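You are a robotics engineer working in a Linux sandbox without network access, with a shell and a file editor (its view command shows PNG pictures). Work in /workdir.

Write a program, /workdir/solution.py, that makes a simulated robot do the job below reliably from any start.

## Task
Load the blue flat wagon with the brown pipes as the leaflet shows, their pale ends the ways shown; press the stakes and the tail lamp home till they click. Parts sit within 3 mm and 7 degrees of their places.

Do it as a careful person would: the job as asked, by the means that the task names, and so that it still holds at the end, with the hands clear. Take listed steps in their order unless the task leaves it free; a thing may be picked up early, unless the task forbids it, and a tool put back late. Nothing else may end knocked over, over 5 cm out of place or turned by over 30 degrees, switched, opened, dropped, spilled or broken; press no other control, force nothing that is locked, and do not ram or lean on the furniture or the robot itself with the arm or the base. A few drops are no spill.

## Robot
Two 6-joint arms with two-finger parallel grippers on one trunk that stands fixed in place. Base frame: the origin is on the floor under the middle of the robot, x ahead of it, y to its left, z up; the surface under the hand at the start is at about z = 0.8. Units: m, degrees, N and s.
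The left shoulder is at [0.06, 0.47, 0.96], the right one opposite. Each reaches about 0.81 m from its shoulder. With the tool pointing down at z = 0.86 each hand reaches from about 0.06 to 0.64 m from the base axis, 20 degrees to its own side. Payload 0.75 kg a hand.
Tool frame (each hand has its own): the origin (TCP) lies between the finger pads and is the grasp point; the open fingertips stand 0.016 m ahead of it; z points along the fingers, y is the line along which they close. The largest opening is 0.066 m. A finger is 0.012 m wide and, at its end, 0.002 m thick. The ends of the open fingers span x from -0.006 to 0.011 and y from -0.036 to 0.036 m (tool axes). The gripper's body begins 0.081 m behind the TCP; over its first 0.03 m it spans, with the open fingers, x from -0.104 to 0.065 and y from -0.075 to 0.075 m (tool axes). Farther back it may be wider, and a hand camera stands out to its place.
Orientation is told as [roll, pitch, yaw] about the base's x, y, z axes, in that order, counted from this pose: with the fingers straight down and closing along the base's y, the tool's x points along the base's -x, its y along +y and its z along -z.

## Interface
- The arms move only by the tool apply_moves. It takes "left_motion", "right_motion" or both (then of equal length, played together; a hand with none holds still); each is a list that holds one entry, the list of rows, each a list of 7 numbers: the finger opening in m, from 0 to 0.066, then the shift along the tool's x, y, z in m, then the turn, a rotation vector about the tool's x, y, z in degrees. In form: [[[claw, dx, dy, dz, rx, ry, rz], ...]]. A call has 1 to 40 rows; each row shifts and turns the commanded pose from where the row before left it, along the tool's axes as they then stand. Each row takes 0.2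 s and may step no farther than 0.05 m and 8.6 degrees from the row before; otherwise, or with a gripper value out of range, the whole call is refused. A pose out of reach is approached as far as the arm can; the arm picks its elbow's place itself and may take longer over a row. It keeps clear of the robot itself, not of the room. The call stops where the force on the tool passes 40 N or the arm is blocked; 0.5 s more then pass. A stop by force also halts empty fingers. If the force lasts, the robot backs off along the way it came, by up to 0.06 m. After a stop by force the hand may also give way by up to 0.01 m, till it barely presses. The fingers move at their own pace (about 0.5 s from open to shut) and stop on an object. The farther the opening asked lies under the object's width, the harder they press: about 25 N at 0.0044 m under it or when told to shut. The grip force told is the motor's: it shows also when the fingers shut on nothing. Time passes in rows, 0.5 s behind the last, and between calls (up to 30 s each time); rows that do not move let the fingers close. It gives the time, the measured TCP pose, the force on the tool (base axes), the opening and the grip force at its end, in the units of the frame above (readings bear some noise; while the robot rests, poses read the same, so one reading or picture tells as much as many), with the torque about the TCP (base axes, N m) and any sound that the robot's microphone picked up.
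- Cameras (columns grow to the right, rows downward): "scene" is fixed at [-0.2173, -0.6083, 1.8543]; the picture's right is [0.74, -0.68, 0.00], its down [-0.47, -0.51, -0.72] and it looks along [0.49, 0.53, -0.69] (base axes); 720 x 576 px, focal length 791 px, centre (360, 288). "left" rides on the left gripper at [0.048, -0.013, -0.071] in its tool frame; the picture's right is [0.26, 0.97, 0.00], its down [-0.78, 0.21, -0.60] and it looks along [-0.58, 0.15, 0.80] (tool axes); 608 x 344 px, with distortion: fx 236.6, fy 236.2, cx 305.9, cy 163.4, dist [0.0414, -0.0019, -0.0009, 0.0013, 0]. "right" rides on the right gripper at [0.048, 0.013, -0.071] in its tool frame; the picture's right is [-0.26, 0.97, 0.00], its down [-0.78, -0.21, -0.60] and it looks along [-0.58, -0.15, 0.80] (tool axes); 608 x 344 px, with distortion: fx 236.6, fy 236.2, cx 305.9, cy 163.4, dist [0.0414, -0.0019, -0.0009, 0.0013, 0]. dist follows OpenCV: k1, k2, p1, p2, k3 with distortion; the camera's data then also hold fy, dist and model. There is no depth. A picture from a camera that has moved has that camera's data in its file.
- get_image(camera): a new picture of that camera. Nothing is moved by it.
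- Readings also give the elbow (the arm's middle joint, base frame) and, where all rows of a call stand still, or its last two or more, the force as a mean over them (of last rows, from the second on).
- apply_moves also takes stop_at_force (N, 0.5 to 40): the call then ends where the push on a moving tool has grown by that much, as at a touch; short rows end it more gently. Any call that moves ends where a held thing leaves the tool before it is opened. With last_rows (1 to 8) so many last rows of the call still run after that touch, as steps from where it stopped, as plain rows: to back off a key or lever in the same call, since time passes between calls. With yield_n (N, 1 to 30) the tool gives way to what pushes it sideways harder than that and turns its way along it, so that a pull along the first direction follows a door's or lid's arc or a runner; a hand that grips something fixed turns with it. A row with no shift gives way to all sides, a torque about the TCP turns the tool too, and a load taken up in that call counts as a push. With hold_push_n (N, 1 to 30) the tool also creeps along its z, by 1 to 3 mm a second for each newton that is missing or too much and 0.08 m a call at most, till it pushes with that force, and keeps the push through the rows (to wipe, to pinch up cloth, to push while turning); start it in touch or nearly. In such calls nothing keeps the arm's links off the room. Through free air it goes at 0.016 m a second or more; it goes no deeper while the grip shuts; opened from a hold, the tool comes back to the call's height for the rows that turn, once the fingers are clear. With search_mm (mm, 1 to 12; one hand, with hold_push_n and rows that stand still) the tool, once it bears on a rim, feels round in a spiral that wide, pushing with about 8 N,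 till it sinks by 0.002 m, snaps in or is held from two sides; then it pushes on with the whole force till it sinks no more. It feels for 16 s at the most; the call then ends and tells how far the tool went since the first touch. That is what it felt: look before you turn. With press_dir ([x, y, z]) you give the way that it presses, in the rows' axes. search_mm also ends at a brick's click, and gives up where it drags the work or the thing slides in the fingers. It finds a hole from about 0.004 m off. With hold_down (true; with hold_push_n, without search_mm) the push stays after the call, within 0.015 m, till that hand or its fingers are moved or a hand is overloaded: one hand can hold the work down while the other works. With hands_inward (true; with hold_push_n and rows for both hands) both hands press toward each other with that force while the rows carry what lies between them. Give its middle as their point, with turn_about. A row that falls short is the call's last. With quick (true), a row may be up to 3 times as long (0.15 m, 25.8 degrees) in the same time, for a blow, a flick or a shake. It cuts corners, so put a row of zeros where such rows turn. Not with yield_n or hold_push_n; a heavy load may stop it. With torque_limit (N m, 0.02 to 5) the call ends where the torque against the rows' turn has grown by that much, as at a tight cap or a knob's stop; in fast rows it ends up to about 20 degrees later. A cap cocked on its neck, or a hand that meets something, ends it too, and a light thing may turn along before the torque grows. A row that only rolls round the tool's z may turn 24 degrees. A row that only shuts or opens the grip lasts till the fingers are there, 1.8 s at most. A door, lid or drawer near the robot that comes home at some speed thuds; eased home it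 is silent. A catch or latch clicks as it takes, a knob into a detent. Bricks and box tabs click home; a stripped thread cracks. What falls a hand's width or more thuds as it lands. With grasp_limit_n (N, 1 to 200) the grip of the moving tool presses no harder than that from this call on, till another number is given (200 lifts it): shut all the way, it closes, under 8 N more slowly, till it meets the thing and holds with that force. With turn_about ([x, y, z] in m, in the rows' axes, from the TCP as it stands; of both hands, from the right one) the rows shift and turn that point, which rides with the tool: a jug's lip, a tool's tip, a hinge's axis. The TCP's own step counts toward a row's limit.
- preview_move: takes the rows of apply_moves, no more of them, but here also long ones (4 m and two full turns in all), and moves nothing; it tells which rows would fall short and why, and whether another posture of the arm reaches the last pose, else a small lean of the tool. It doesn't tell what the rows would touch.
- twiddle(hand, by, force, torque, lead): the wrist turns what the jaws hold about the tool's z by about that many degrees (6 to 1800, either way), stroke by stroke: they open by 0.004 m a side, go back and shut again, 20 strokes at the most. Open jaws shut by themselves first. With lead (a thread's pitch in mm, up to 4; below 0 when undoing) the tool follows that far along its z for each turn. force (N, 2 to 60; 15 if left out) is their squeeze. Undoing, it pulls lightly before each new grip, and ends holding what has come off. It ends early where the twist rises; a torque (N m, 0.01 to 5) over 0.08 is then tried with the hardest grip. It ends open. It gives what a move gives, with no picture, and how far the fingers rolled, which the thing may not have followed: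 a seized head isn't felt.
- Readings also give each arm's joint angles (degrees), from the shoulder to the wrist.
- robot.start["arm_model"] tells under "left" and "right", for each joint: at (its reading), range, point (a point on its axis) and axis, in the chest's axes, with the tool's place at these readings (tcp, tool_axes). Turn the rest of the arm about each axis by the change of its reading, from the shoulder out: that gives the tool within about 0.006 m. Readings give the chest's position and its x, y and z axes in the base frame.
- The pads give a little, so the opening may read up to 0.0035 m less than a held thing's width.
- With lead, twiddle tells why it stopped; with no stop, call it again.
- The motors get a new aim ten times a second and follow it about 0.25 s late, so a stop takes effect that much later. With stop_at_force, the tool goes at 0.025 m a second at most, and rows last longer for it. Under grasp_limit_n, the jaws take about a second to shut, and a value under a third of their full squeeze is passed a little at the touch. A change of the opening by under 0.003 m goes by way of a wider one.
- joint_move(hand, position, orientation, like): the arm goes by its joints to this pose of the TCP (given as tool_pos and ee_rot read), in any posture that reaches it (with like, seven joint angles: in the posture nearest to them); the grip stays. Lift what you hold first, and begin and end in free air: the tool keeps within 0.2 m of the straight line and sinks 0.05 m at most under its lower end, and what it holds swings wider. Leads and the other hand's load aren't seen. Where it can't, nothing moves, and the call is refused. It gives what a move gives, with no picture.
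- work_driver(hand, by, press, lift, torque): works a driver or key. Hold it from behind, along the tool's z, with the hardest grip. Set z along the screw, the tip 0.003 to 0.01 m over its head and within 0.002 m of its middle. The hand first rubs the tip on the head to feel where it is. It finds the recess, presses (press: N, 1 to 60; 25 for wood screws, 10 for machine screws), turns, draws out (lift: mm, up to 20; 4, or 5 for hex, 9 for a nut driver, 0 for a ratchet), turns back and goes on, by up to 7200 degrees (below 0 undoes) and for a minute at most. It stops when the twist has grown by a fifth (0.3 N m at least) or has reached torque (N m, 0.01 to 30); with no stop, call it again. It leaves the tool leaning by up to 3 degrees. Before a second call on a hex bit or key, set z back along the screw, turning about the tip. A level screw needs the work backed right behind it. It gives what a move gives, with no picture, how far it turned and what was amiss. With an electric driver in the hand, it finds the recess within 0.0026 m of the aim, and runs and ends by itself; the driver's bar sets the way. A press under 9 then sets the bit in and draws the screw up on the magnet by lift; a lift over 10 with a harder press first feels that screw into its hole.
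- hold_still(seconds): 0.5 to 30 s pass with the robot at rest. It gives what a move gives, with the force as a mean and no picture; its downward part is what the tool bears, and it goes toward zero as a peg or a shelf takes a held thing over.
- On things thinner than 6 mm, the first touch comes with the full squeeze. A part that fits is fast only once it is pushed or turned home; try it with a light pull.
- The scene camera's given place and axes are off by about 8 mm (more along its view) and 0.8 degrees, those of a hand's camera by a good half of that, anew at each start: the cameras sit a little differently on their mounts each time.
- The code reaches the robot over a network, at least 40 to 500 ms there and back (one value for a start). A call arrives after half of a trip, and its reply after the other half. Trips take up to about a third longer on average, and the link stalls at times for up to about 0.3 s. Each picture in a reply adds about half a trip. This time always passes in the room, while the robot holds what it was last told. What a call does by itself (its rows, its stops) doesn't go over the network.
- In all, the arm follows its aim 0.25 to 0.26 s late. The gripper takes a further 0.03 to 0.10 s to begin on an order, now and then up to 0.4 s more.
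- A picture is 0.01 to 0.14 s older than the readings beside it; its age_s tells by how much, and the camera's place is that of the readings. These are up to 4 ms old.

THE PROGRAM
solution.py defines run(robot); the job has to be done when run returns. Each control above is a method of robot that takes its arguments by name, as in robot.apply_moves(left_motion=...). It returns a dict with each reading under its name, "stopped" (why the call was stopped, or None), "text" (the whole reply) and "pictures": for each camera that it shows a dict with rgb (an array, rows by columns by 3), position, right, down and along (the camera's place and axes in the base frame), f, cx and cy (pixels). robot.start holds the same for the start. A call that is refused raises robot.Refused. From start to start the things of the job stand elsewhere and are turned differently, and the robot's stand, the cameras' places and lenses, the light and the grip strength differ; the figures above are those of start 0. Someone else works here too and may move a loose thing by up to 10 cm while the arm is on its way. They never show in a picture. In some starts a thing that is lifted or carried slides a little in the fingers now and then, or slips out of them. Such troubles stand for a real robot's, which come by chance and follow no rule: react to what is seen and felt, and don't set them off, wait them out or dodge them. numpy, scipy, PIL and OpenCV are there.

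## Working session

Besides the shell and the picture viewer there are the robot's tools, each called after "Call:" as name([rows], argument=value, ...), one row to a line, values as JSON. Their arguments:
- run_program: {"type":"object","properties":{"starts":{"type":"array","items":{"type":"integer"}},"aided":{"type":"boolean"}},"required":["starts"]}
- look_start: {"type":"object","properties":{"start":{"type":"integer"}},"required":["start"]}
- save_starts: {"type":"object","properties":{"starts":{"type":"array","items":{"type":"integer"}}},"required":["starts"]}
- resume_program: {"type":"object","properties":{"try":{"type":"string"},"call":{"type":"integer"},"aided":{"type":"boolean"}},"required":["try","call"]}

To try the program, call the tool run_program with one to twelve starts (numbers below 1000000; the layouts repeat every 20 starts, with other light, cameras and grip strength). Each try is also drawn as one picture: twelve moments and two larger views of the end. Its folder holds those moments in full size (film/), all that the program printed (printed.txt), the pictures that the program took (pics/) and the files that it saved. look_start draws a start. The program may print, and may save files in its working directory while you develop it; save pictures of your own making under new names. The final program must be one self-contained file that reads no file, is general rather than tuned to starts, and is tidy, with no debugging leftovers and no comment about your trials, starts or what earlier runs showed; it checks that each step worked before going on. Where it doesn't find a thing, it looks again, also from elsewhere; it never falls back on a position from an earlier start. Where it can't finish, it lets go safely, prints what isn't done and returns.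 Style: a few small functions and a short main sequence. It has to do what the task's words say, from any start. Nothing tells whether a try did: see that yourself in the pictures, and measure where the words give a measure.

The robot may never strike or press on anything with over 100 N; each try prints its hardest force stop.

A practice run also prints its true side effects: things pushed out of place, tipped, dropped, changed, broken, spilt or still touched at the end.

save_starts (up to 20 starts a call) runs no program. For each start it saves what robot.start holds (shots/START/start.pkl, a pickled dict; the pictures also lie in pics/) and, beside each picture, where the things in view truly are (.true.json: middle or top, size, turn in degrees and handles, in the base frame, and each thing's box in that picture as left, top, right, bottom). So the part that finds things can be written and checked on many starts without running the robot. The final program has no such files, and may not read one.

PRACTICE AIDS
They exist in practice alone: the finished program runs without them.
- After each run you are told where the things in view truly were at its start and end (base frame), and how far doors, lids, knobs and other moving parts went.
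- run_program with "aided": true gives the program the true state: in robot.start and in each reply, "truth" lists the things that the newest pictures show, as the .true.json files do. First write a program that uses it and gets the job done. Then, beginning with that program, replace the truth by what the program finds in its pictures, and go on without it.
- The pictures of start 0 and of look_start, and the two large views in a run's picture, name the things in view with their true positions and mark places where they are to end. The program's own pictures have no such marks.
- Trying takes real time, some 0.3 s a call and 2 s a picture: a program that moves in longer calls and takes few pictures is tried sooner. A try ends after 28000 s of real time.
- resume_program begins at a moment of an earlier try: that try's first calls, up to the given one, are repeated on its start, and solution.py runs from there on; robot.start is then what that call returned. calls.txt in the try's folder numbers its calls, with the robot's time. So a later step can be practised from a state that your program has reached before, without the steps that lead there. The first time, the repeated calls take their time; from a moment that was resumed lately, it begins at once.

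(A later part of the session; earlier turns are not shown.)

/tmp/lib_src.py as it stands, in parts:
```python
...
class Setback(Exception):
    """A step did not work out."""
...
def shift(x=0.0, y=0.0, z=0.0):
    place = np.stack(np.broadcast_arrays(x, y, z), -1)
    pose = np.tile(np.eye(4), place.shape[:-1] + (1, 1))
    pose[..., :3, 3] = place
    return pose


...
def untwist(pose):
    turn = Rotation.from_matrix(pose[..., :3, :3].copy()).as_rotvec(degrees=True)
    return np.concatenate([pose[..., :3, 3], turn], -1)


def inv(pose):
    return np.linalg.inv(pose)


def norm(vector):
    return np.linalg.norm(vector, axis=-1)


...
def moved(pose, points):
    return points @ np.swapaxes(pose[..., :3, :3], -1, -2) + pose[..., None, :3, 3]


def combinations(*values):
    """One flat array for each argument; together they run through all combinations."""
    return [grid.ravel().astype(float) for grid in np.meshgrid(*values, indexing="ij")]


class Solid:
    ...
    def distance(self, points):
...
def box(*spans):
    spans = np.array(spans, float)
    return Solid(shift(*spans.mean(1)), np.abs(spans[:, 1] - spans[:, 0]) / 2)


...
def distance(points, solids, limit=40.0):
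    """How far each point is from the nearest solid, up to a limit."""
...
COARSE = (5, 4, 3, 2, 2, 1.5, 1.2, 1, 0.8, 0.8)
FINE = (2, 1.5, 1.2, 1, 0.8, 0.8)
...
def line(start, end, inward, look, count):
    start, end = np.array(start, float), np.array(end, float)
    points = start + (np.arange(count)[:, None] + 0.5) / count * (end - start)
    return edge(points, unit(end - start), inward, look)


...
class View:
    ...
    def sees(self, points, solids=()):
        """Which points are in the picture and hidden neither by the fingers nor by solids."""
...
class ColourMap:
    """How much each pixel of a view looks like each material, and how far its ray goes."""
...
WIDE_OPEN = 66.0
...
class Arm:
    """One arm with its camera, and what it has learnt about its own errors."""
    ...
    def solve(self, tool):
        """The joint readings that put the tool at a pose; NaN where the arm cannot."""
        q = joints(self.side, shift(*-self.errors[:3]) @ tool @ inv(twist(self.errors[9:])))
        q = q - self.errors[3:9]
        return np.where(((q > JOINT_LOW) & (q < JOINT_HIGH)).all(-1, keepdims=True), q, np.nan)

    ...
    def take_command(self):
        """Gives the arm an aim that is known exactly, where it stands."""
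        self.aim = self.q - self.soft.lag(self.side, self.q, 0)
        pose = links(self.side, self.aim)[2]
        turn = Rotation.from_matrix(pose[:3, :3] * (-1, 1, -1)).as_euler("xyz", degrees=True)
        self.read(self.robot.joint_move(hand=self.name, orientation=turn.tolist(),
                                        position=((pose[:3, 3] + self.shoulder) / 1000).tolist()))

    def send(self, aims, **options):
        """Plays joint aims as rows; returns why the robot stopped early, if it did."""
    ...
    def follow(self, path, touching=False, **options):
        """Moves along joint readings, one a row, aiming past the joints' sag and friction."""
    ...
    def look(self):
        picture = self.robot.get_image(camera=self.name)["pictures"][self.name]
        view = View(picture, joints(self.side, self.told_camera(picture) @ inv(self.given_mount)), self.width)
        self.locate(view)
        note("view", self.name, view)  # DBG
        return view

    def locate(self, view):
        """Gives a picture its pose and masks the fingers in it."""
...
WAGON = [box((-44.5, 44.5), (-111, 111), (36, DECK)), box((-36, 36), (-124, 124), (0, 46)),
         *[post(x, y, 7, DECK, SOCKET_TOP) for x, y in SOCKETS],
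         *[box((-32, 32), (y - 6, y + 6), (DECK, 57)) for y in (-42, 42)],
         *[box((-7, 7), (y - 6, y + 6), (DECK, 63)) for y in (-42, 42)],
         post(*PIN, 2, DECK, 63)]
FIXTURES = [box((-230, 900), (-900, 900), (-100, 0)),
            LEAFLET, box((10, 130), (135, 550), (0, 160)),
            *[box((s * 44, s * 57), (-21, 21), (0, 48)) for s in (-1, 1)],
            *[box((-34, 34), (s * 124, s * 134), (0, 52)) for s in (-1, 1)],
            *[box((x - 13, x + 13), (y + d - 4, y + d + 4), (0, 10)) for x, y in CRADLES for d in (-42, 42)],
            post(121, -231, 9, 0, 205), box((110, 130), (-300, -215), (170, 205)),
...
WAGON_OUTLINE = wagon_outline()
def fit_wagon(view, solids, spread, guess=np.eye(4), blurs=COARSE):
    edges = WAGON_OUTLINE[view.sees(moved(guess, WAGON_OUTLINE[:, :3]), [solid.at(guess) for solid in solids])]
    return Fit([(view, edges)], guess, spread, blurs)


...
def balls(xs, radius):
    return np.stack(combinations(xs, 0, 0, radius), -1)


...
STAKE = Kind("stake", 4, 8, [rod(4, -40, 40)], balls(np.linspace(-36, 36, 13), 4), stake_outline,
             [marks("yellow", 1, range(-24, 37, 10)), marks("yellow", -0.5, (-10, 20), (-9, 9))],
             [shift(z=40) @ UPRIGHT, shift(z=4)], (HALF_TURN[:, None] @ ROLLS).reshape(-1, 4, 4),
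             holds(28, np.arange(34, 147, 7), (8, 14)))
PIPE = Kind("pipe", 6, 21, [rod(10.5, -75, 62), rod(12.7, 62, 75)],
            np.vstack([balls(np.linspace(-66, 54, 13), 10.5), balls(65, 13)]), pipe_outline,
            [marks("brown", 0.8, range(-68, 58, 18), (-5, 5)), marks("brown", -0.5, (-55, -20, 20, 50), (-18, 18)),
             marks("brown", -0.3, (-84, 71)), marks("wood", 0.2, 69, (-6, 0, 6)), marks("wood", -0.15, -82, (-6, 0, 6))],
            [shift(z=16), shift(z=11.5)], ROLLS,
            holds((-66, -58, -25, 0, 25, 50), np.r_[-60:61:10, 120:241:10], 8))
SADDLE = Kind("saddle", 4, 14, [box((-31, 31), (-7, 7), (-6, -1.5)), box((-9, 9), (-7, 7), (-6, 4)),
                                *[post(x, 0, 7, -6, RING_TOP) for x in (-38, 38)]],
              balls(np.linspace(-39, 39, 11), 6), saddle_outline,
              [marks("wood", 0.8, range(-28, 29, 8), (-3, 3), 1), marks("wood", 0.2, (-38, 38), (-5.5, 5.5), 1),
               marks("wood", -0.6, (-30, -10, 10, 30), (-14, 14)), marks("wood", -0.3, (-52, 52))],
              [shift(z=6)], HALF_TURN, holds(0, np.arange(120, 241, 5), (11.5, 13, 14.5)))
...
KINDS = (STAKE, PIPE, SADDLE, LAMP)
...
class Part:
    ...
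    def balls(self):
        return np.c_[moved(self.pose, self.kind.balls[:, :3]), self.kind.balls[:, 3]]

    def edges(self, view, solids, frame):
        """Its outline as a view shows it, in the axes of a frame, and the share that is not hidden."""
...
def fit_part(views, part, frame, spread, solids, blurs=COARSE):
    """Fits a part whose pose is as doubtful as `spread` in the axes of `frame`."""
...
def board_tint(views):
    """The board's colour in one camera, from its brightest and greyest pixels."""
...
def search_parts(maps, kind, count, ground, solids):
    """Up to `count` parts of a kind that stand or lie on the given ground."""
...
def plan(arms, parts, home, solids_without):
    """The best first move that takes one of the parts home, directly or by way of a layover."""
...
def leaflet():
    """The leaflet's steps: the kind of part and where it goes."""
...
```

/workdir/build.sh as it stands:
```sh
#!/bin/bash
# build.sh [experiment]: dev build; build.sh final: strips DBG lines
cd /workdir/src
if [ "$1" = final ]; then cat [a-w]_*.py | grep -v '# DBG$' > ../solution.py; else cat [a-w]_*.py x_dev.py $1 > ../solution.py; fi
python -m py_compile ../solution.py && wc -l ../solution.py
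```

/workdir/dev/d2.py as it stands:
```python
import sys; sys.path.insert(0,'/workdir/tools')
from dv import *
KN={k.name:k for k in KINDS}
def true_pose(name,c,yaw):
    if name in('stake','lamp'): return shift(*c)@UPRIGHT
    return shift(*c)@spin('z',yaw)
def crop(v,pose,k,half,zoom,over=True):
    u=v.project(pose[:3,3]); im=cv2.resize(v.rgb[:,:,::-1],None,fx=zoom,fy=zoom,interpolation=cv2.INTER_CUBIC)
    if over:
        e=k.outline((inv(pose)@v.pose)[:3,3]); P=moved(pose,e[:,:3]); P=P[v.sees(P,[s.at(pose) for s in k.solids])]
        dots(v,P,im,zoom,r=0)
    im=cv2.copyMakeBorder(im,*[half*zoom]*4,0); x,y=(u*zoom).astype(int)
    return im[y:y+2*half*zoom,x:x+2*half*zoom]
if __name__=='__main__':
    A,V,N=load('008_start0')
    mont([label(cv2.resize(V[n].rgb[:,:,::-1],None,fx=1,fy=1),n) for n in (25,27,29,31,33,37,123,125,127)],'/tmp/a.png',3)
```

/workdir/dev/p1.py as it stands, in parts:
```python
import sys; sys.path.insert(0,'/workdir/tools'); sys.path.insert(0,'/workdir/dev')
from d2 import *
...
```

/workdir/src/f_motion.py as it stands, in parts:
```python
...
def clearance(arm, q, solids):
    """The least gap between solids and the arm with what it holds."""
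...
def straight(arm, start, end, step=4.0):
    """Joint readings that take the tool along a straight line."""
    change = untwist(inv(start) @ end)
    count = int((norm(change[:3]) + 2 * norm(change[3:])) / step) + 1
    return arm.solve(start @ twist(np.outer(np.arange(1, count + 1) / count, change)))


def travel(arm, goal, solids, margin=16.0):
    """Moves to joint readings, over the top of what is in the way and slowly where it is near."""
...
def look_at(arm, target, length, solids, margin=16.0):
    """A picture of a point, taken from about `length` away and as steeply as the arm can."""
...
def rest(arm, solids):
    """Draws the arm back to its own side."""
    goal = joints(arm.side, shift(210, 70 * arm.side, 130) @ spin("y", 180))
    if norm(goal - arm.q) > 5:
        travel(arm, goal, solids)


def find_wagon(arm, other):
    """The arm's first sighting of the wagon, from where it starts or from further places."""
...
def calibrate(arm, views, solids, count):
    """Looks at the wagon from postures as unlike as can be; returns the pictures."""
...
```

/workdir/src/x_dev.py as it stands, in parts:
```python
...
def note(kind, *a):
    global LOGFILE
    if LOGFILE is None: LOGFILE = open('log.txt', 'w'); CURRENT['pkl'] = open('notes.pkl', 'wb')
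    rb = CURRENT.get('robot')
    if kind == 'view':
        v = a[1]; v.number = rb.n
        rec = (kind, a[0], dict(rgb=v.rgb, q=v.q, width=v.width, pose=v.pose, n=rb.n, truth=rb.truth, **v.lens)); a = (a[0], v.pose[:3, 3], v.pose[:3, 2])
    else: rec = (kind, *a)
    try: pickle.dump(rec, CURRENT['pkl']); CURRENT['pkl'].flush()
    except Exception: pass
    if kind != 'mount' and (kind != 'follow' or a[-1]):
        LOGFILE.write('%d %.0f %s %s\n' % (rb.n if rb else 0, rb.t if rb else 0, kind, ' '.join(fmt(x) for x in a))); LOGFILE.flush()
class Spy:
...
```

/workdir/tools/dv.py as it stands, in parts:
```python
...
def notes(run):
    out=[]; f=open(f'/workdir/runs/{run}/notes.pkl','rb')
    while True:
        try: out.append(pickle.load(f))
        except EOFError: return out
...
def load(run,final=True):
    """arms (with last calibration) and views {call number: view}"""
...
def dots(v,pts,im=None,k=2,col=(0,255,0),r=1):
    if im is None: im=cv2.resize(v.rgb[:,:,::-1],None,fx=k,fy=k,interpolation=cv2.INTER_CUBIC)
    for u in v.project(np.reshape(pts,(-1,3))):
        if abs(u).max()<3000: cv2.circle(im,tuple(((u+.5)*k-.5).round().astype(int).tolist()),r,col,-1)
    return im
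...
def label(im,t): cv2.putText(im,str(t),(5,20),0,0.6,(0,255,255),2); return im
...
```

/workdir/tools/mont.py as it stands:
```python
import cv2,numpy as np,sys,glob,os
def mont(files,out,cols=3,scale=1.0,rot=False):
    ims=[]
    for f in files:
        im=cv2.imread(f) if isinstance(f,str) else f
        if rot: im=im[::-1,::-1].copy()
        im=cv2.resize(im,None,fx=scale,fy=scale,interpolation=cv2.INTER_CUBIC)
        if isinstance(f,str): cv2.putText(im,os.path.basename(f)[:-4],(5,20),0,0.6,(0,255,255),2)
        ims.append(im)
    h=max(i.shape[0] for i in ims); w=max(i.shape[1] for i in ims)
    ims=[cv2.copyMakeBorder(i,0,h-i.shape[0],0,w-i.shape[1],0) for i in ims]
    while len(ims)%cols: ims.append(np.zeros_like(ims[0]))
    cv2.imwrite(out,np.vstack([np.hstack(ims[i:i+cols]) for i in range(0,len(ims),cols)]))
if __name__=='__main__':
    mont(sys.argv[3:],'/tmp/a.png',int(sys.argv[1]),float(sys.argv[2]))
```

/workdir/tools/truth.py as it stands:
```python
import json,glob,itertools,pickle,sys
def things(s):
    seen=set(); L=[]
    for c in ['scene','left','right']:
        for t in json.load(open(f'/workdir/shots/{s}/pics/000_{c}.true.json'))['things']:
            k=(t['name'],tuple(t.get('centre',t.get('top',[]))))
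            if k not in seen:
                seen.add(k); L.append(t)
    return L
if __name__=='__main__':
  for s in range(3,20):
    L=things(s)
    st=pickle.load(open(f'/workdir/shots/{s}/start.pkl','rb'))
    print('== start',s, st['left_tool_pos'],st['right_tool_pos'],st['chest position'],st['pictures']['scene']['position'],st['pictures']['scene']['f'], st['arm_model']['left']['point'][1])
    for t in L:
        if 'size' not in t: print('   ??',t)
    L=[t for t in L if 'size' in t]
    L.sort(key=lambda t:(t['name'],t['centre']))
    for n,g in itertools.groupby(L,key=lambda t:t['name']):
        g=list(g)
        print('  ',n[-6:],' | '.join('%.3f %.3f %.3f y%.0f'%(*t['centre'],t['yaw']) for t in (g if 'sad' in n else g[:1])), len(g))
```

```bash
cd /workdir && cat > src/h_handle.py <<'E'

# ---------------------------------------------------------------- taking and placing

PADS = shift(3.5, 0, 8)


def glide(arm, tool, step=4.0, **options):
    """Takes the tool to a pose along a straight line."""
    path = straight(arm, arm.tool(), tool, step)
    if np.isnan(path).any():
        raise Setback("the place is out of reach")
    return arm.follow(path, **options)


def settle(arm, tool, points, tolerance):
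    """Corrects the tool's pose until points that ride with it are where they should be."""
    for _ in range(5):
        error = norm(moved(arm.tool(), points) - moved(tool, points)).max()
        if error < tolerance:
            break
        glide(arm, tool)
    note("settled", error)  # DBG


def grip(arm, opening):
    arm.opening = opening
    arm.send(np.array([arm.aim] * 3))


def take(move, solids):
    """Looks at the part from close by, grips it and lifts it."""
    arm, part = move.arm, move.part
    seen = Part(part.kind, move.source.pose)
    tool = seen.pose @ inv(move.hold)
    for opening, back in itertools.product((WIDE_OPEN, part.kind.width + 10), (90, 70, 50, 32)):
        arm.opening = arm.width = opening
        q = arm.solve(tool @ shift(z=-back))
        if not np.isnan(q[0]) and clearance(arm, q, solids + part.solids()) > 6:
            break
    travel(arm, q, solids + part.solids())
    fit = fit_part([arm.look()], seen, shift(*seen.pose[:3, 3]), (2, 2, 0.7, 0.7, 0.7, 2), solids)
    note("before", part.kind.name, opening, back, (fit.pose - seen.pose)[:3, 3], fit.share, fit.seen)  # DBG
    if fit.share < 0.4:
        raise Setback(f"the {part.kind.name} is not where it was")
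    tool = fit.pose @ inv(move.hold)
    grip(arm, part.kind.width + 10)
    glide(arm, tool @ shift(z=-25), 12)
    glide(arm, tool)
    settle(arm, tool, PADS[None, :3, 3], 0.7)
    grip(arm, 0)
    note("gripped", arm.width, arm.reply[arm.name + "_finger_force"], arm.force)  # DBG
    arm.load = Part(part.kind, inv(arm.tool()) @ fit.pose)
    glide(arm, shift(z=move.source.rise) @ arm.tool(), 6)
    note("lifted", arm.width, arm.force)  # DBG


def sight(arm, solids, blurs):
    """Sees how the load sits in the fingers; returns where the wagon seems to be from here."""
    view = arm.look()
    tool = arm.tool(view.q)
    held = Part(arm.load.kind, tool @ arm.load.pose)
    fit = fit_part([view], held, tool @ PADS, (1.5, 0.5, 1.5, 0.7, 2.5, 0.7), [], blurs)
    note("inhand", untwist(inv(PADS) @ inv(tool) @ fit.pose @ inv(arm.load.pose) @ PADS), fit.share, fit.seen)  # DBG
    arm.load.pose, held.pose = inv(tool) @ fit.pose, fit.pose
    wagon = fit_wagon(view, solids + held.solids(), (1, 1, 1, 0.3, 0.3, 0.3), blurs=FINE)
    note("local", untwist(wagon.pose), wagon.support, wagon.share)  # DBG
    note("overlay", view.number, held.kind.name, held.pose, wagon.pose)  # DBG
    return wagon.pose

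E
cat > src/e6.py <<'E'
def setup(robot):
    left, right = arms = Arm(robot, "left"), Arm(robot, "right")
    fixed = FIXTURES + WAGON
    solids = fixed + [box((-160, -120), (80, 240), (0, 85)), box((-200, 110), (-320, 400), (0, 32))]
    left.take_command(); right.take_command(); rest(right, []); maps = []
    for arm, other, count, spots in ((left, right, 8, [(-125, -70, 0), (-125, 60, 0), (-135, 200, 0), (-135, 340, 0), (80, 30, 0), (80, -80, 0)]), (right, left, 6, [(-115, -226, 0), (25, -226, 0)])):
        views = calibrate(arm, find_wagon(arm, other), solids, count)
        views += [v for p in spots for v in [look_at(arm, p, 230, solids)] if v]
        for v in views: arm.locate(v)
        tint = board_tint(views); maps += [ColourMap(v, tint, fixed) for v in views]
        rest(arm, solids)
    ground = np.stack(combinations(np.arange(-195, 150, 3), np.arange(-330, 560, 3), 0), -1)
    ground = ground[distance(ground + 5 * Z, fixed) > 0]
    return arms, [p for k in KINDS for p in search_parts(maps, k, k.count, ground, fixed)]
def run(robot):
    robot = Spy(robot)
    try:
        arms, parts = setup(robot); done = []
        sol = lambda p: FIXTURES + WAGON + [x for o in parts + done if o is not p for x in o.solids()]
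        for kind, home in leaflet()[:8]:
            m = plan(arms, [p for p in parts if p.kind is kind], home, sol); arm = m.arm
            for a in arms:
                if a is not arm: rest(a, sol(None))
            note("PLAN", kind.name, arm.name, m.cost, m.target.is_home, untwist(m.hold))
            S = sol(m.part); take(m, S); goal = m.target.pose
            entry = {STAKE: 11.6, PIPE: 0, SADDLE: 131.4 + 6 - goal[2, 3]}[kind]
            travel(arm, arm.solve(shift(z=m.target.rise) @ goal @ inv(arm.load.pose)), S)
            W = sight(arm, S, COARSE)
            tool = lambda h: W @ shift(z=h) @ goal @ inv(arm.load.pose)
            pts = arm.load.balls()[[0, -1], :3]
            glide(arm, tool(entry + 3)); W = sight(arm, S, FINE); settle(arm, tool(entry + 3), pts, 0.4)
            for h in [entry, entry - 3, entry - 6] * (kind is not PIPE) + [3, 0, -3] + [-6, -9, -13] * (kind is STAKE):
                st = glide(arm, tool(h), 3, touching=True)
                note("down", h, (inv(W) @ arm.tool() @ arm.load.pose - goal)[:3, 3], arm.force, arm.width, st)
                if st or (inv(W) @ arm.tool() @ arm.load.pose - goal)[2, 3] - h > 7: break
            arm.look()
            glide(arm, arm.tool(), touching=True)
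            grip(arm, kind.width + 6); arm.load = None
            glide(arm, arm.tool() @ shift(z=-32)); grip(arm, 40); arm.look()
            m.part.pose = goal; parts.remove(m.part); done.append(m.part)
        for a in arms: rest(a, sol(None))
    except Exception:
        print(traceback.format_exc())
    print(robot.t, robot.n)
E
sed -i "s/if kind != 'mount' and/if kind not in ('mount', 'overlay') and/" src/x_dev.py
./build.sh e6.py
```

```text
1175 ../solution.py
```

Call:
run_program(starts=[3], aided=true)

```text
start 3: the program ran to its end; ended at 180 s after 96 calls; force stops 0; side effects: pw stake3 is still touched; picture: runs/010_start3/film.png
truly, at the start (base frame, m): brown pipe middle [0.28, -0.13, 0.83], turned -90.0 degrees; brown pipe middle [0.327, -0.13, 0.83], turned -90.0 degrees; wooden saddle middle [0.346, 0.174, 0.82], turned 163.0 degrees; wooden saddle middle [0.314, 0.08, 0.82], turned -90.0 degrees; brown pipe middle [0.374, -0.13, 0.83], turned -90.0 degrees; brown pipe middle [0.421, -0.13, 0.83], turned -90.0 degrees; wooden saddle middle [0.314, 0.032, 0.82], turned -90.0 degrees; wooden saddle middle [0.314, -0.016, 0.82], turned -90.0 degrees; brown pipe middle [0.468, -0.13, 0.83], turned -90.0 degrees; brown pipe middle [0.515, -0.13, 0.83], turned -90.0 degrees; yellow stake middle [0.3, 0.325, 0.854], turned -90.0 degrees; yellow stake middle [0.3, 0.279, 0.854], turned -90.0 degrees; yellow stake middle [0.3, 0.233, 0.854], turned -90.0 degrees; yellow stake middle [0.3, 0.187, 0.854], turned -90.0 degrees; red tail lamp middle [0.314, 0.362, 0.826], turned -169.0 degrees; blue flat wagon first wheelset middle [0.442, 0.161, 0.837], turned to -0.0 degrees (shut 0.0, open 360.0)
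truly, at the end (base frame, m): brown pipe middle [0.28, -0.13, 0.83], turned -90.0 degrees; brown pipe middle [0.327, -0.13, 0.83], turned -90.0 degrees; wooden saddle middle [0.346, 0.174, 0.82], turned 163.0 degrees; wooden saddle middle [0.314, 0.08, 0.82], turned -90.0 degrees; brown pipe middle [0.374, -0.13, 0.83], turned -90.0 degrees; brown pipe middle [0.421, -0.13, 0.83], turned -90.0 degrees; wooden saddle middle [0.314, 0.032, 0.82], turned -90.0 degrees; wooden saddle middle [0.314, -0.016, 0.82], turned -90.0 degrees; brown pipe middle [0.468, -0.13, 0.83], turned -90.0 degrees; brown pipe middle [0.515, -0.13, 0.83], turned -90.0 degrees; yellow stake middle [0.3, 0.325, 0.854], turned -90.0 degrees; yellow stake middle [0.3, 0.279, 0.854], turned -90.0 degrees; yellow stake middle [0.3, 0.233, 0.879], turned -90.0 degrees; yellow stake middle [0.48, 0.052, 0.906], turned -95.0 degrees; red tail lamp middle [0.314, 0.362, 0.826], turned -169.0 degrees; pipe loading board middle [0.397, 0.22, 0.831], turned -90.0 degrees
truly, parts that move: blue flat wagon first wheelset turns from 0 (shut) to 360 (open) degrees: -0 at the start, -0 to -0 on the way, -0 at the end; blue flat wagon second wheelset turns from 0 (shut) to 360 (open) degrees: 0 at the start, 0 to 0 on the way, 0 at the end; signal lever turns from 0 (shut) to 45 (open) degrees: -0 at the start, -0 to -0 on the way, -0 at the end
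Traceback (most recent call last):
  File "solution.py", line 1158, in run
    travel(arm, arm.solve(shift(z=m.target.rise) @ goal @ inv(arm.load.pose)), S)
    ~~~~~~^^^^^^^^^^^^^^^^^^^^^^^^^^^^^^^^^^^^^^^^^^^^^^^^^^^^^^^^^^^^^^^^^^^^^^^
  File "solution.py", line 835, in travel
    raise Setback("there is no free way")
<run_path>.Setback: there is no free way

179.9 96
```

```bash
cd /workdir && sed -n '/PLAN/,$p' runs/010_start3/log.txt | cut -c1-260
```

```text
57 122 PLAN stake left 0.24 True [10.27 0.00 35.17 0.00 104.00 0.00]
59 136 view left [-209.46 138.17 221.71] [0.65 -0.41 -0.64]
59 136 before stake 66.00 90 [1.59 -2.12 -0.62] 0.65 0.93
63 142 settled 0.11
64 143 gripped 6.50 32.80 [-0.70 0.10 -0.20]
65 145 lifted 6.50 [1.00 -0.50 -3.20]
67 148 view left [-8.50 -6.96 208.07] [0.62 -0.46 -0.64]
67 148 inhand [-0.22 0.91 2.92 0.32 2.92 -0.05] 0.73 0.61
67 148 local [0.32 0.34 -0.17 0.02 -0.07 -0.03] 92.56 0.68
69 150 view left [-11.55 -3.90 198.68] [0.64 -0.48 -0.60]
69 150 inhand [-0.69 0.35 1.98 0.22 0.38 -0.07] 0.74 0.63
69 150 local [0.21 0.23 -0.37 0.05 -0.04 -0.04] 88.62 0.66
74 154 settled 1.68
75 154 down 11.60 [0.60 0.37 13.16] [5.80 -4.80 1.10] 6.50 None
76 155 down 8.60 [0.77 -0.55 9.35] [-0.60 1.30 1.10] 6.50 None
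77 156 down 5.60 [0.10 -0.20 5.13] [-2.50 3.50 1.80] 6.50 None
78 157 down 3 [0.98 -1.14 3.65] [0.90 -1.10 1.90] 6.50 None
79 158 down 0 [0.95 -0.46 -0.94] [1.40 -0.90 1.60] 6.50 None
80 159 down -3 [0.59 -0.32 -2.74] [1.00 -0.50 1.40] 6.50 None
81 160 reply apply_moves {'heard': 'snap'} ['heard: snap']
81 160 down -6 [0.91 -0.68 -5.65] [-1.70 2.20 2.80] 6.50 None
82 161 down -9 [2.43 -1.98 -5.91] [3.30 -1.30 10.10] 6.50 None
83 162 down -13 [2.80 -2.41 -5.89] [1.70 -0.70 8.70] 6.50 None
84 162 view left [-12.80 -4.15 179.49] [0.65 -0.49 -0.57]
89 168 view left [-19.57 2.71 210.89] [0.66 -0.50 -0.57]
89 168 PLAN stake left 0.05 True [3.50 0.00 36.00 0.00 90.00 0.00]
91 172 view left [-181.13 159.30 236.61] [0.52 -0.30 -0.80]
91 172 before stake 66.00 90 [1.06 -1.42 -0.57] 0.57 0.88
94 177 settled 0.41
95 178 gripped 6.50 33.00 [-0.90 -0.60 7.20]
96 180 lifted 6.50 [-0.40 -0.30 -1.90]
```

```bash
cd /workdir && cat > dev/ov.py <<'E'
import sys; sys.path.insert(0,'/workdir/tools'); sys.path.insert(0,'/workdir/dev')
from d2 import *
# ov.py run cols zoom [x0 y0 x1 y1] -- n n n
run=sys.argv[1]; cols=int(sys.argv[2]); k=float(sys.argv[3]); i=sys.argv.index('--'); bx=list(map(int,sys.argv[4:i])) or [0,0,608,344]
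A,V,N=load(run); O={r[1]:r for r in N if r[0]=='overlay'}; ims=[]
for n in map(int,sys.argv[i+1:]):
    v=V[n]; v.pose=v.pose0; im=cv2.resize(v.rgb[:,:,::-1],None,fx=k,fy=k,interpolation=cv2.INTER_CUBIC)
    if n in O:
        _,_,name,pose,W=O[n]; p=Part(KN[name],pose); r=int(k>2.9)
        dots(v,p.edges(v,[],np.eye(4))[0][:,:3],im,k,r=r)
        if W is not None: P=moved(W,WAGON_OUTLINE[:,:3]); dots(v,P[v.sees(P,WAGON+p.solids())],im,k,(255,0,255),r)
    ims.append(label(im[int(bx[1]*k):int(bx[3]*k),int(bx[0]*k):int(bx[2]*k)].copy(),n))
mont(ims,'/tmp/a.png',cols)
E
python dev/ov.py 010_start3 2 3 180 0 460 190 -- 67 69 84 89; python - <<'E'
import sys; sys.path.insert(0,'/workdir/tools')
from dv import *
N=notes('010_start3'); F=[r for r in N if r[0] in('follow','settled','down')]
i=[k for k,r in enumerate(F) if r[0]=='settled'][1]; last=None
for r in F[i-8:i+12]:
    if r[0]=='follow':
        print('way',r[3].astype(int),'err',r[4]-r[2],'lag',r[4]-r[5], 'mv', r[4]-last if last is not None else ''); last=r[4]
print(F[i-1][2])
E
```

```text
way [ 0 -1 -1  1  1 -1] err [-0.05  0.05  0.04  0.04  0.1  -0.03] lag [ 0.04  1.3   0.76 -0.17  0.41  0.31] mv 
way [-1  1 -1  1 -1 -1] err [ 0.01  0.03 -0.39 -0.08  0.24 -0.03] lag [ 0.43  0.58  0.42 -0.29  0.73  0.31] mv [ -5.18  42.39 -76.82   1.9   35.89 -10.17]
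way [ 1 -1  1 -1 -1  0] err [-0.08  0.27 -0.15 -0.14  0.11 -0.02] lag [-0.3   2.38 -0.11 -0.05  0.71 -0.01] mv [ 0.04 -3.51  8.07 -0.23 -7.18 -0.01]
way [ 1 -1  1 -1 -1  1] err [-0.14  0.2  -0.2   0.05 -0.12  0.09] lag [-0.4   2.46 -0.22  0.06  0.52 -0.21] mv [ 0.06 -0.78  1.01 -0.05 -0.94  0.22]
way [ 1 -1  1 -1  1 -1] err [-0.08 -0.07  0.21  0.05 -0.23 -0.25] lag [-0.4   2.27  0.1   0.08  0.16  0.09] mv [ 0.05 -0.27  0.4   0.   -0.12 -0.34]
way [ 1  1 -1 -1  1  1] err [-0.01 -0.12  0.28  0.1  -0.26 -0.09] lag [-0.35  0.44  0.95  0.15  0.01 -0.37] mv [ 0.08 -0.05  0.07  0.05 -0.03  0.15]
way [ 0  1 -1 -1  1  1] err [ 0.03  0.26 -0.33 -0.33  0.43  0.39] lag [ 0.06  0.76  0.47 -0.25  0.61  0.08] mv [ 0.04  0.38 -0.61 -0.43  0.7   0.49]
way [-1 -1  1  1 -1 -1] err [-0.03  0.22 -0.16  0.22  0.02  0.15] lag [ 0.37  2.55 -0.19 -0.03  0.62  0.42] mv [-0.06 -0.04  0.17  0.55 -0.42 -0.25]
way [ 0 -1  1 -1 -1 -1] err [-0.03 -0.43  0.55 -0.08 -0.53 -0.1 ] lag [-0.02  1.99  0.45 -0.09  0.08  0.24] mv [-0.   -0.63  1.25 -0.3  -1.11 -0.25]
way [1 1 0 1 0 1] err [ 0.   -0.11  0.11 -0.05 -0.33  0.11] lag [-0.35  0.51  0.39 -0.19  0.14 -0.05] mv [ 0.03  0.35  0.08  0.04 -0.34  0.19]
way [ 0  1  1  1 -1 -1] err [ 0.03 -0.05  0.2  -0.04 -0.25 -0.27] lag [ 0.04  0.57  0.1  -0.18  0.36  0.06] mv [ 0.02  0.09  0.6   0.01 -0.47 -0.39]
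way [ 0  1  1  1 -1  1] err [ 0.02 -0.06  0.06 -0.   -0.42 -0.03] lag [ 0.03  0.56 -0.04 -0.14  0.19 -0.19] mv [-0.01  0.03  0.29  0.04 -0.63  0.23]
way [ 0  1  1  0 -1  0] err [ 0.02 -0.06  0.35 -0.13 -0.61  0.08] lag [ 0.03  0.56  0.25 -0.2  -0.    0.17] mv [ 0.    0.05  0.78 -0.12 -0.73  0.1 ]
way [ 0  1  1  1  1 -1] err [ 0.03 -0.07  0.12 -0.14 -0.27  0.1 ] lag [ 0.05  0.55  0.02 -0.28  0.05  0.43] mv [ 0.01  0.05  0.25 -0.   -0.19  0.01]
[43.45 38.6  52.37  3.18 72.73 -2.  ]
```

View /tmp/a.png

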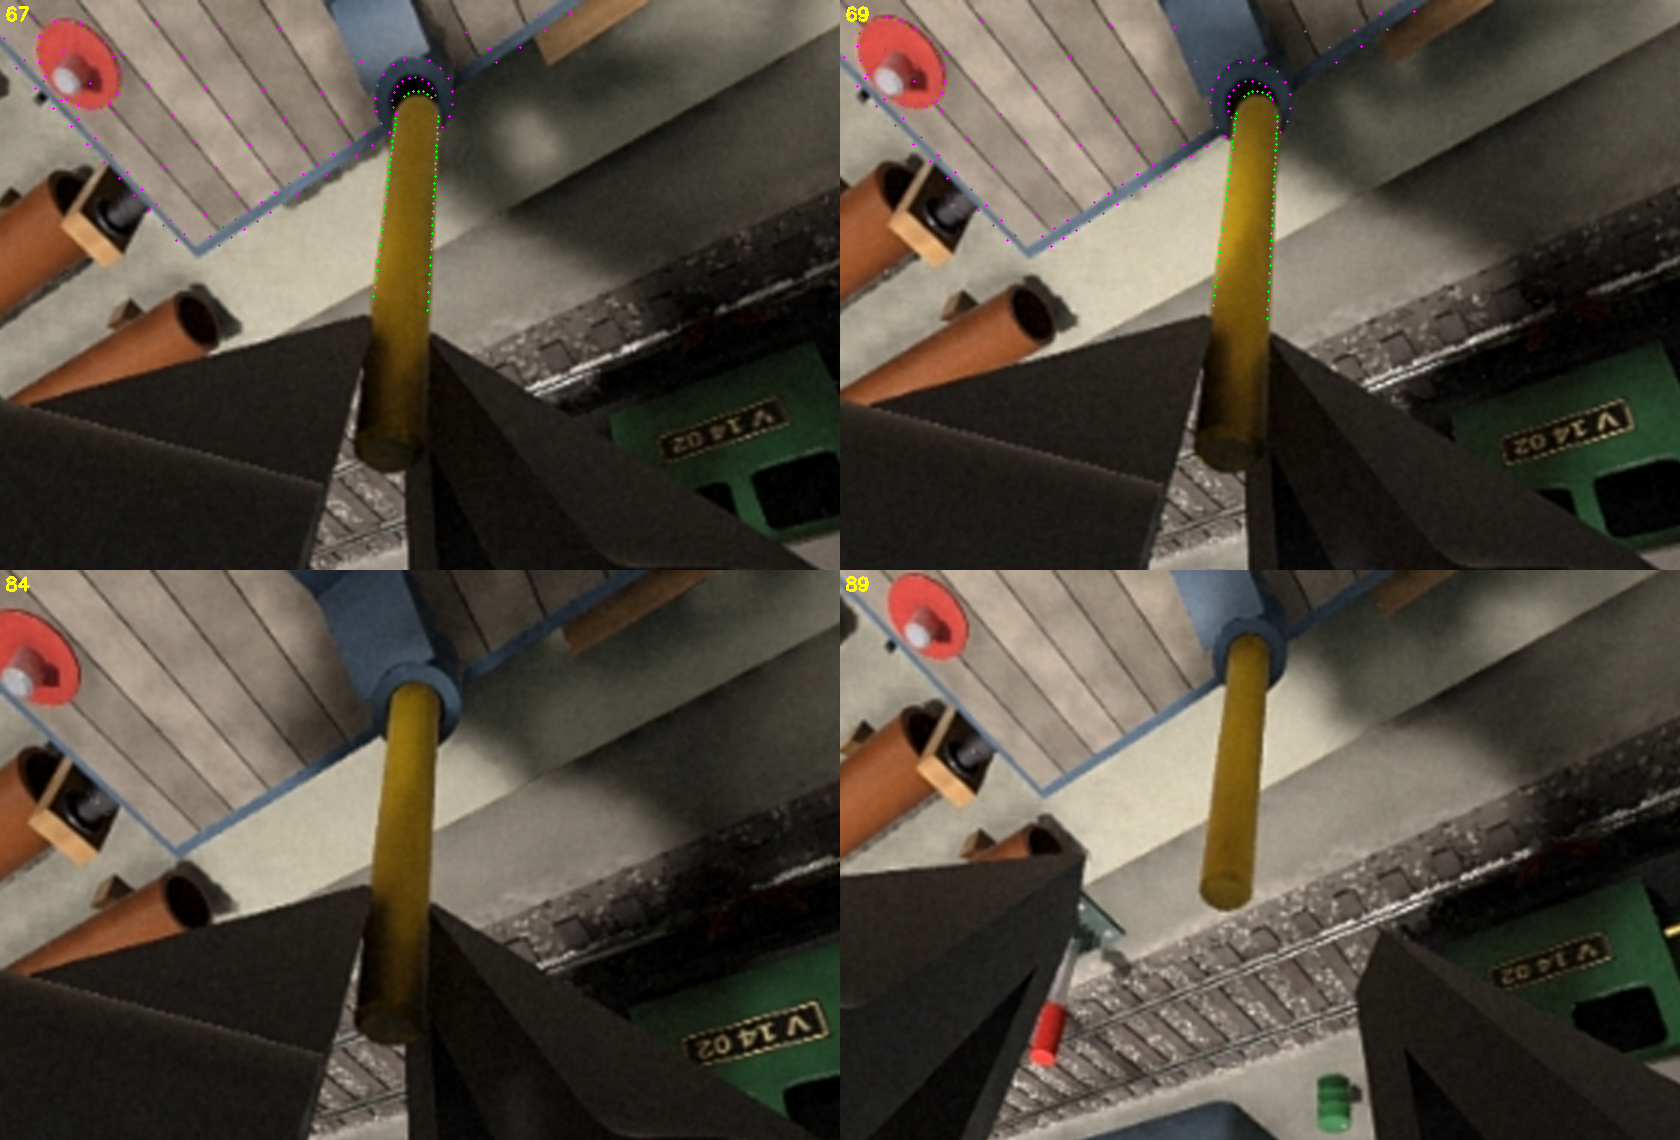

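```bash
cd /workdir && cat src/e5.py; head -c 1500 runs/009_start13/printed.txt; ls runs/009_start13 runs/010_start3; tail -5 runs/010_start3/calls.txt | cut -c1-400
```

```text
def run(robot):
    robot = Spy(robot); a = Arm(robot, "left"); b = Arm(robot, "right"); a.take_command(); b.take_command(); rest(b, [])
    a.follow(between(a, a.q, np.array([55, 25, 60, 4, 55, -10.]), 25))
    def rec(tag): note("j", tag, a.aim, a.q - a.aim, np.delete(a.reply['left_joint angles'], 2) - a.aim, a.force)
    for i in range(6): a.send(a.aim[None]); rec("still")
    for i in range(3): a.read(robot.hold_still(seconds=2)); rec("hold")
    d = np.array([1, 1, -1, 1, 1, 1.])
    for s in (1, -1):
        for i in range(14): a.send(a.aim + s * 0.2 * np.outer([1], d)); rec("step%d" % s)
    for s in (1, -1):
        for i in range(8): a.send(a.aim + s * 0.4 * np.outer(np.arange(1, 6) / 5, d)); rec("ramp%d" % s)
    for i in range(6): a.send(a.aim[None]); rec("still")
    for i in range(6):
        a.send(a.aim + (-1) ** i * 3 * np.outer(np.minimum(1, np.arange(1, 14) / 10), d)); rec("long")
runs/009_start13:
calls.txt
film
film.png
log.txt
notes.pkl
pics
printed.txt
solution.py

runs/010_start3:
calls.txt
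film
film.png
log.txt
notes.pkl
pics
printed.txt
solution.py
92 173.3 s apply_moves
93 175.0 s apply_moves
94 177.0 s apply_moves
95 178.4 s apply_moves
96 179.9 s apply_moves
```

```bash
cd /workdir && grep ' j ' runs/009_start13/log.txt | awk '{print $4, $11,$12,$13,$14,$15,$16,"|",$17,$18,$19,$20,$21,$22}' | sed -n '5,70p' | sed 's/0\./\./g'
```

```text
still [.25 .46 1.30 -.03 -.19 .28] | [.23 .49 1.21 -.08 -.04 .20]
still [.24 .47 1.25 -.03 -.16 .27] | [.23 .49 1.21 -.08 -.04 .20]
hold [.23 .52 1.15 -.02 -.11 .26] | [.23 .49 1.11 -.08 -.04 .20]
hold [.25 .54 1.13 -.16 -.12 .35] | [.23 .59 1.11 -.08 -.04 .20]
hold [.24 .59 1.05 -.15 -.09 .34] | [.23 .59 1.01 -.08 -.04 .20]
step1 [.03 .40 1.25 -.34 -.30 .13] | [.03 .39 1.21 -.28 -.24 .00]
step1 [-.25 .67 .78 -.22 .35 -.26] | [-.17 .69 .71 -.28 .46 -.20]
step1 [-.36 .62 .77 -.53 .42 -.11] | [-.37 .59 .71 -.48 .46 -.20]
step1 [-.49 .64 .78 .19 .33 -.31] | [-.47 .59 .81 .12 .46 -.30]
step1 [-.31 .34 1.14 -.15 -.15 -.38] | [-.37 .39 1.01 -.08 .06 -.50]
step1 [-.35 .55 .99 -.25 .23 -.14] | [-.37 .69 .81 -.28 .36 -.20]
step1 [-.41 .64 .75 -.21 .41 -.28] | [-.47 .69 .71 -.18 .46 -.40]
step1 [-.36 .57 .96 -.24 .20 -.17] | [-.37 .59 .81 -.38 .36 -.10]
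step1 [-.47 .66 .88 -.10 .23 -.32] | [-.47 .59 .91 -.18 .26 -.20]
step1 [-.45 .59 .92 -.21 .17 -.33] | [-.47 .59 .81 -.18 .26 -.40]
step1 [-.22 .45 .99 -.36 .04 .02] | [-.27 .39 1.01 -.28 .06 -.10]
step1 [-.36 .40 1.18 -.20 -.26 -.27] | [-.37 .39 1.21 -.18 -.24 -.30]
step1 [-.33 .45 1.14 -.20 .14 .01] | [-.37 .49 1.11 -.18 .26 -.10]
step1 [-.56 .47 1.15 .16 .06 -.36] | [-.57 .49 1.11 .12 .16 -.30]
step-1 [-.28 .68 .93 .22 .06 -.03] | [-.27 .69 .81 .22 .16 -.10]
step-1 [-.10 .93 .65 -.02 .04 .16] | [-.07 .89 .61 -.08 .06 .10]
step-1 [.09 1.11 .46 -.11 .03 .35] | [.13 1.09 .41 -.18 .06 .30]
step-1 [.27 1.27 .35 .05 .18 .24] | [.33 1.29 .31 .02 .26 .30]
step-1 [.30 1.47 .12 .24 .41 .08] | [.33 1.49 .11 .22 .56 .00]
step-1 [.34 1.69 -.09 .10 .68 .19] | [.33 1.69 -.09 .02 .76 .20]
step-1 [.41 1.86 .09 -.00 .18 .42] | [.43 1.89 .01 .02 .36 .40]
step-1 [.26 1.98 .41 .15 .14 .03] | [.23 1.99 .41 .22 .16 -.10]
step-1 [.26 2.12 .23 .06 .54 .17] | [.23 2.09 .21 .12 .56 .10]
step-1 [.38 2.11 .07 -.06 .46 .34] | [.33 2.09 .01 -.08 .56 .30]
step-1 [.14 1.95 .35 .27 .14 -.18] | [.13 1.89 .41 .22 .16 -.10]
step-1 [.32 2.06 .21 -.10 .39 .18] | [.33 2.09 .21 .02 .36 .00]
step-1 [.39 1.85 .57 -.09 -.11 .32] | [.43 1.89 .51 -.08 -.04 .30]
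step-1 [.21 2.01 .43 .07 .24 -.07] | [.23 1.99 .41 .12 .26 -.10]
ramp1 [-.21 1.56 .88 .06 -.30 -.55] | [-.17 1.59 .81 .02 -.24 -.50]
ramp1 [-.37 1.17 .95 -.23 .17 -.28] | [-.37 1.19 .91 -.18 .16 -.40]
ramp1 [-.36 .74 1.30 -.32 -.19 -.07] | [-.37 .79 1.11 -.28 .06 -.20]
ramp1 [-.34 .41 1.32 -.08 -.08 -.41] | [-.37 .39 1.31 -.08 -.04 -.50]
ramp1 [-.30 .38 1.57 -.27 -.38 -.22] | [-.27 .39 1.51 -.18 -.24 -.30]
ramp1 [-.37 .49 1.30 .05 -.14 -.35] | [-.37 .49 1.21 -.08 -.04 -.30]
ramp1 [-.31 .33 1.58 -.21 -.38 .01] | [-.37 .39 1.41 -.18 -.24 -.10]
ramp1 [-.18 .39 1.47 -.37 -.43 .07] | [-.17 .39 1.51 -.38 -.44 -.00]
ramp-1 [.22 .86 .77 -.28 -.03 .49] | [.23 .89 .81 -.28 -.04 .40]
ramp-1 [.40 1.20 .49 .01 .34 .30] | [.33 1.29 .41 .02 .46 .20]
ramp-1 [.45 1.63 .65 -.22 -.11 .48] | [.43 1.59 .61 -.28 -.04 .50]
ramp-1 [.28 1.96 .46 .21 .07 .09] | [.33 1.99 .31 .22 .26 .10]
ramp-1 [.48 1.89 .64 -.19 -.04 .46] | [.43 1.89 .61 -.18 -.04 .50]
ramp-1 [.24 1.90 .59 .35 -.00 -.02] | [.23 1.89 .71 .32 -.04 -.10]
ramp-1 [.37 2.02 .37 .01 -.02 .31] | [.43 1.99 .41 -.08 .06 .30]
ramp-1 [.39 2.00 .50 -.03 -.12 .29] | [.33 1.99 .51 .12 -.04 .10]
still [.36 1.96 .53 -.01 -.11 .26] | [.33 1.89 .51 .12 -.04 .10]
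still [.34 1.95 .52 .00 -.09 .24] | [.33 1.89 .61 .12 -.04 .10]
still [.31 1.91 .55 .03 -.08 .20] | [.33 1.89 .61 .12 -.04 .10]
still [.30 1.89 .56 .03 -.07 .19] | [.33 1.89 .61 .12 -.04 .10]
still [.29 1.89 .53 .04 -.03 .18] | [.23 1.79 .61 .12 -.04 .10]
still [.28 1.87 .54 .05 -.03 .17] | [.23 1.79 .61 .12 -.04 .10]
long [-.35 .46 1.16 -.28 -.07 -.18] | [-.37 .49 1.11 -.28 .06 -.30]
long [.39 2.07 .34 .04 .20 .48] | [.43 2.09 .21 .02 .36 .40]
long [-.24 .48 1.13 -.29 .13 .08] | [-.27 .49 1.11 -.28 .16 .00]
long [.33 1.99 .32 .16 .31 .30] | [.33 1.99 .21 .12 .36 .30]
long [-.30 .38 1.26 -.25 .01 -.23] | [-.27 .39 1.31 -.28 .06 -.30]
long [.37 1.98 .40 .08 .12 .22] | [.33 1.99 .31 .02 .26 .20]
```

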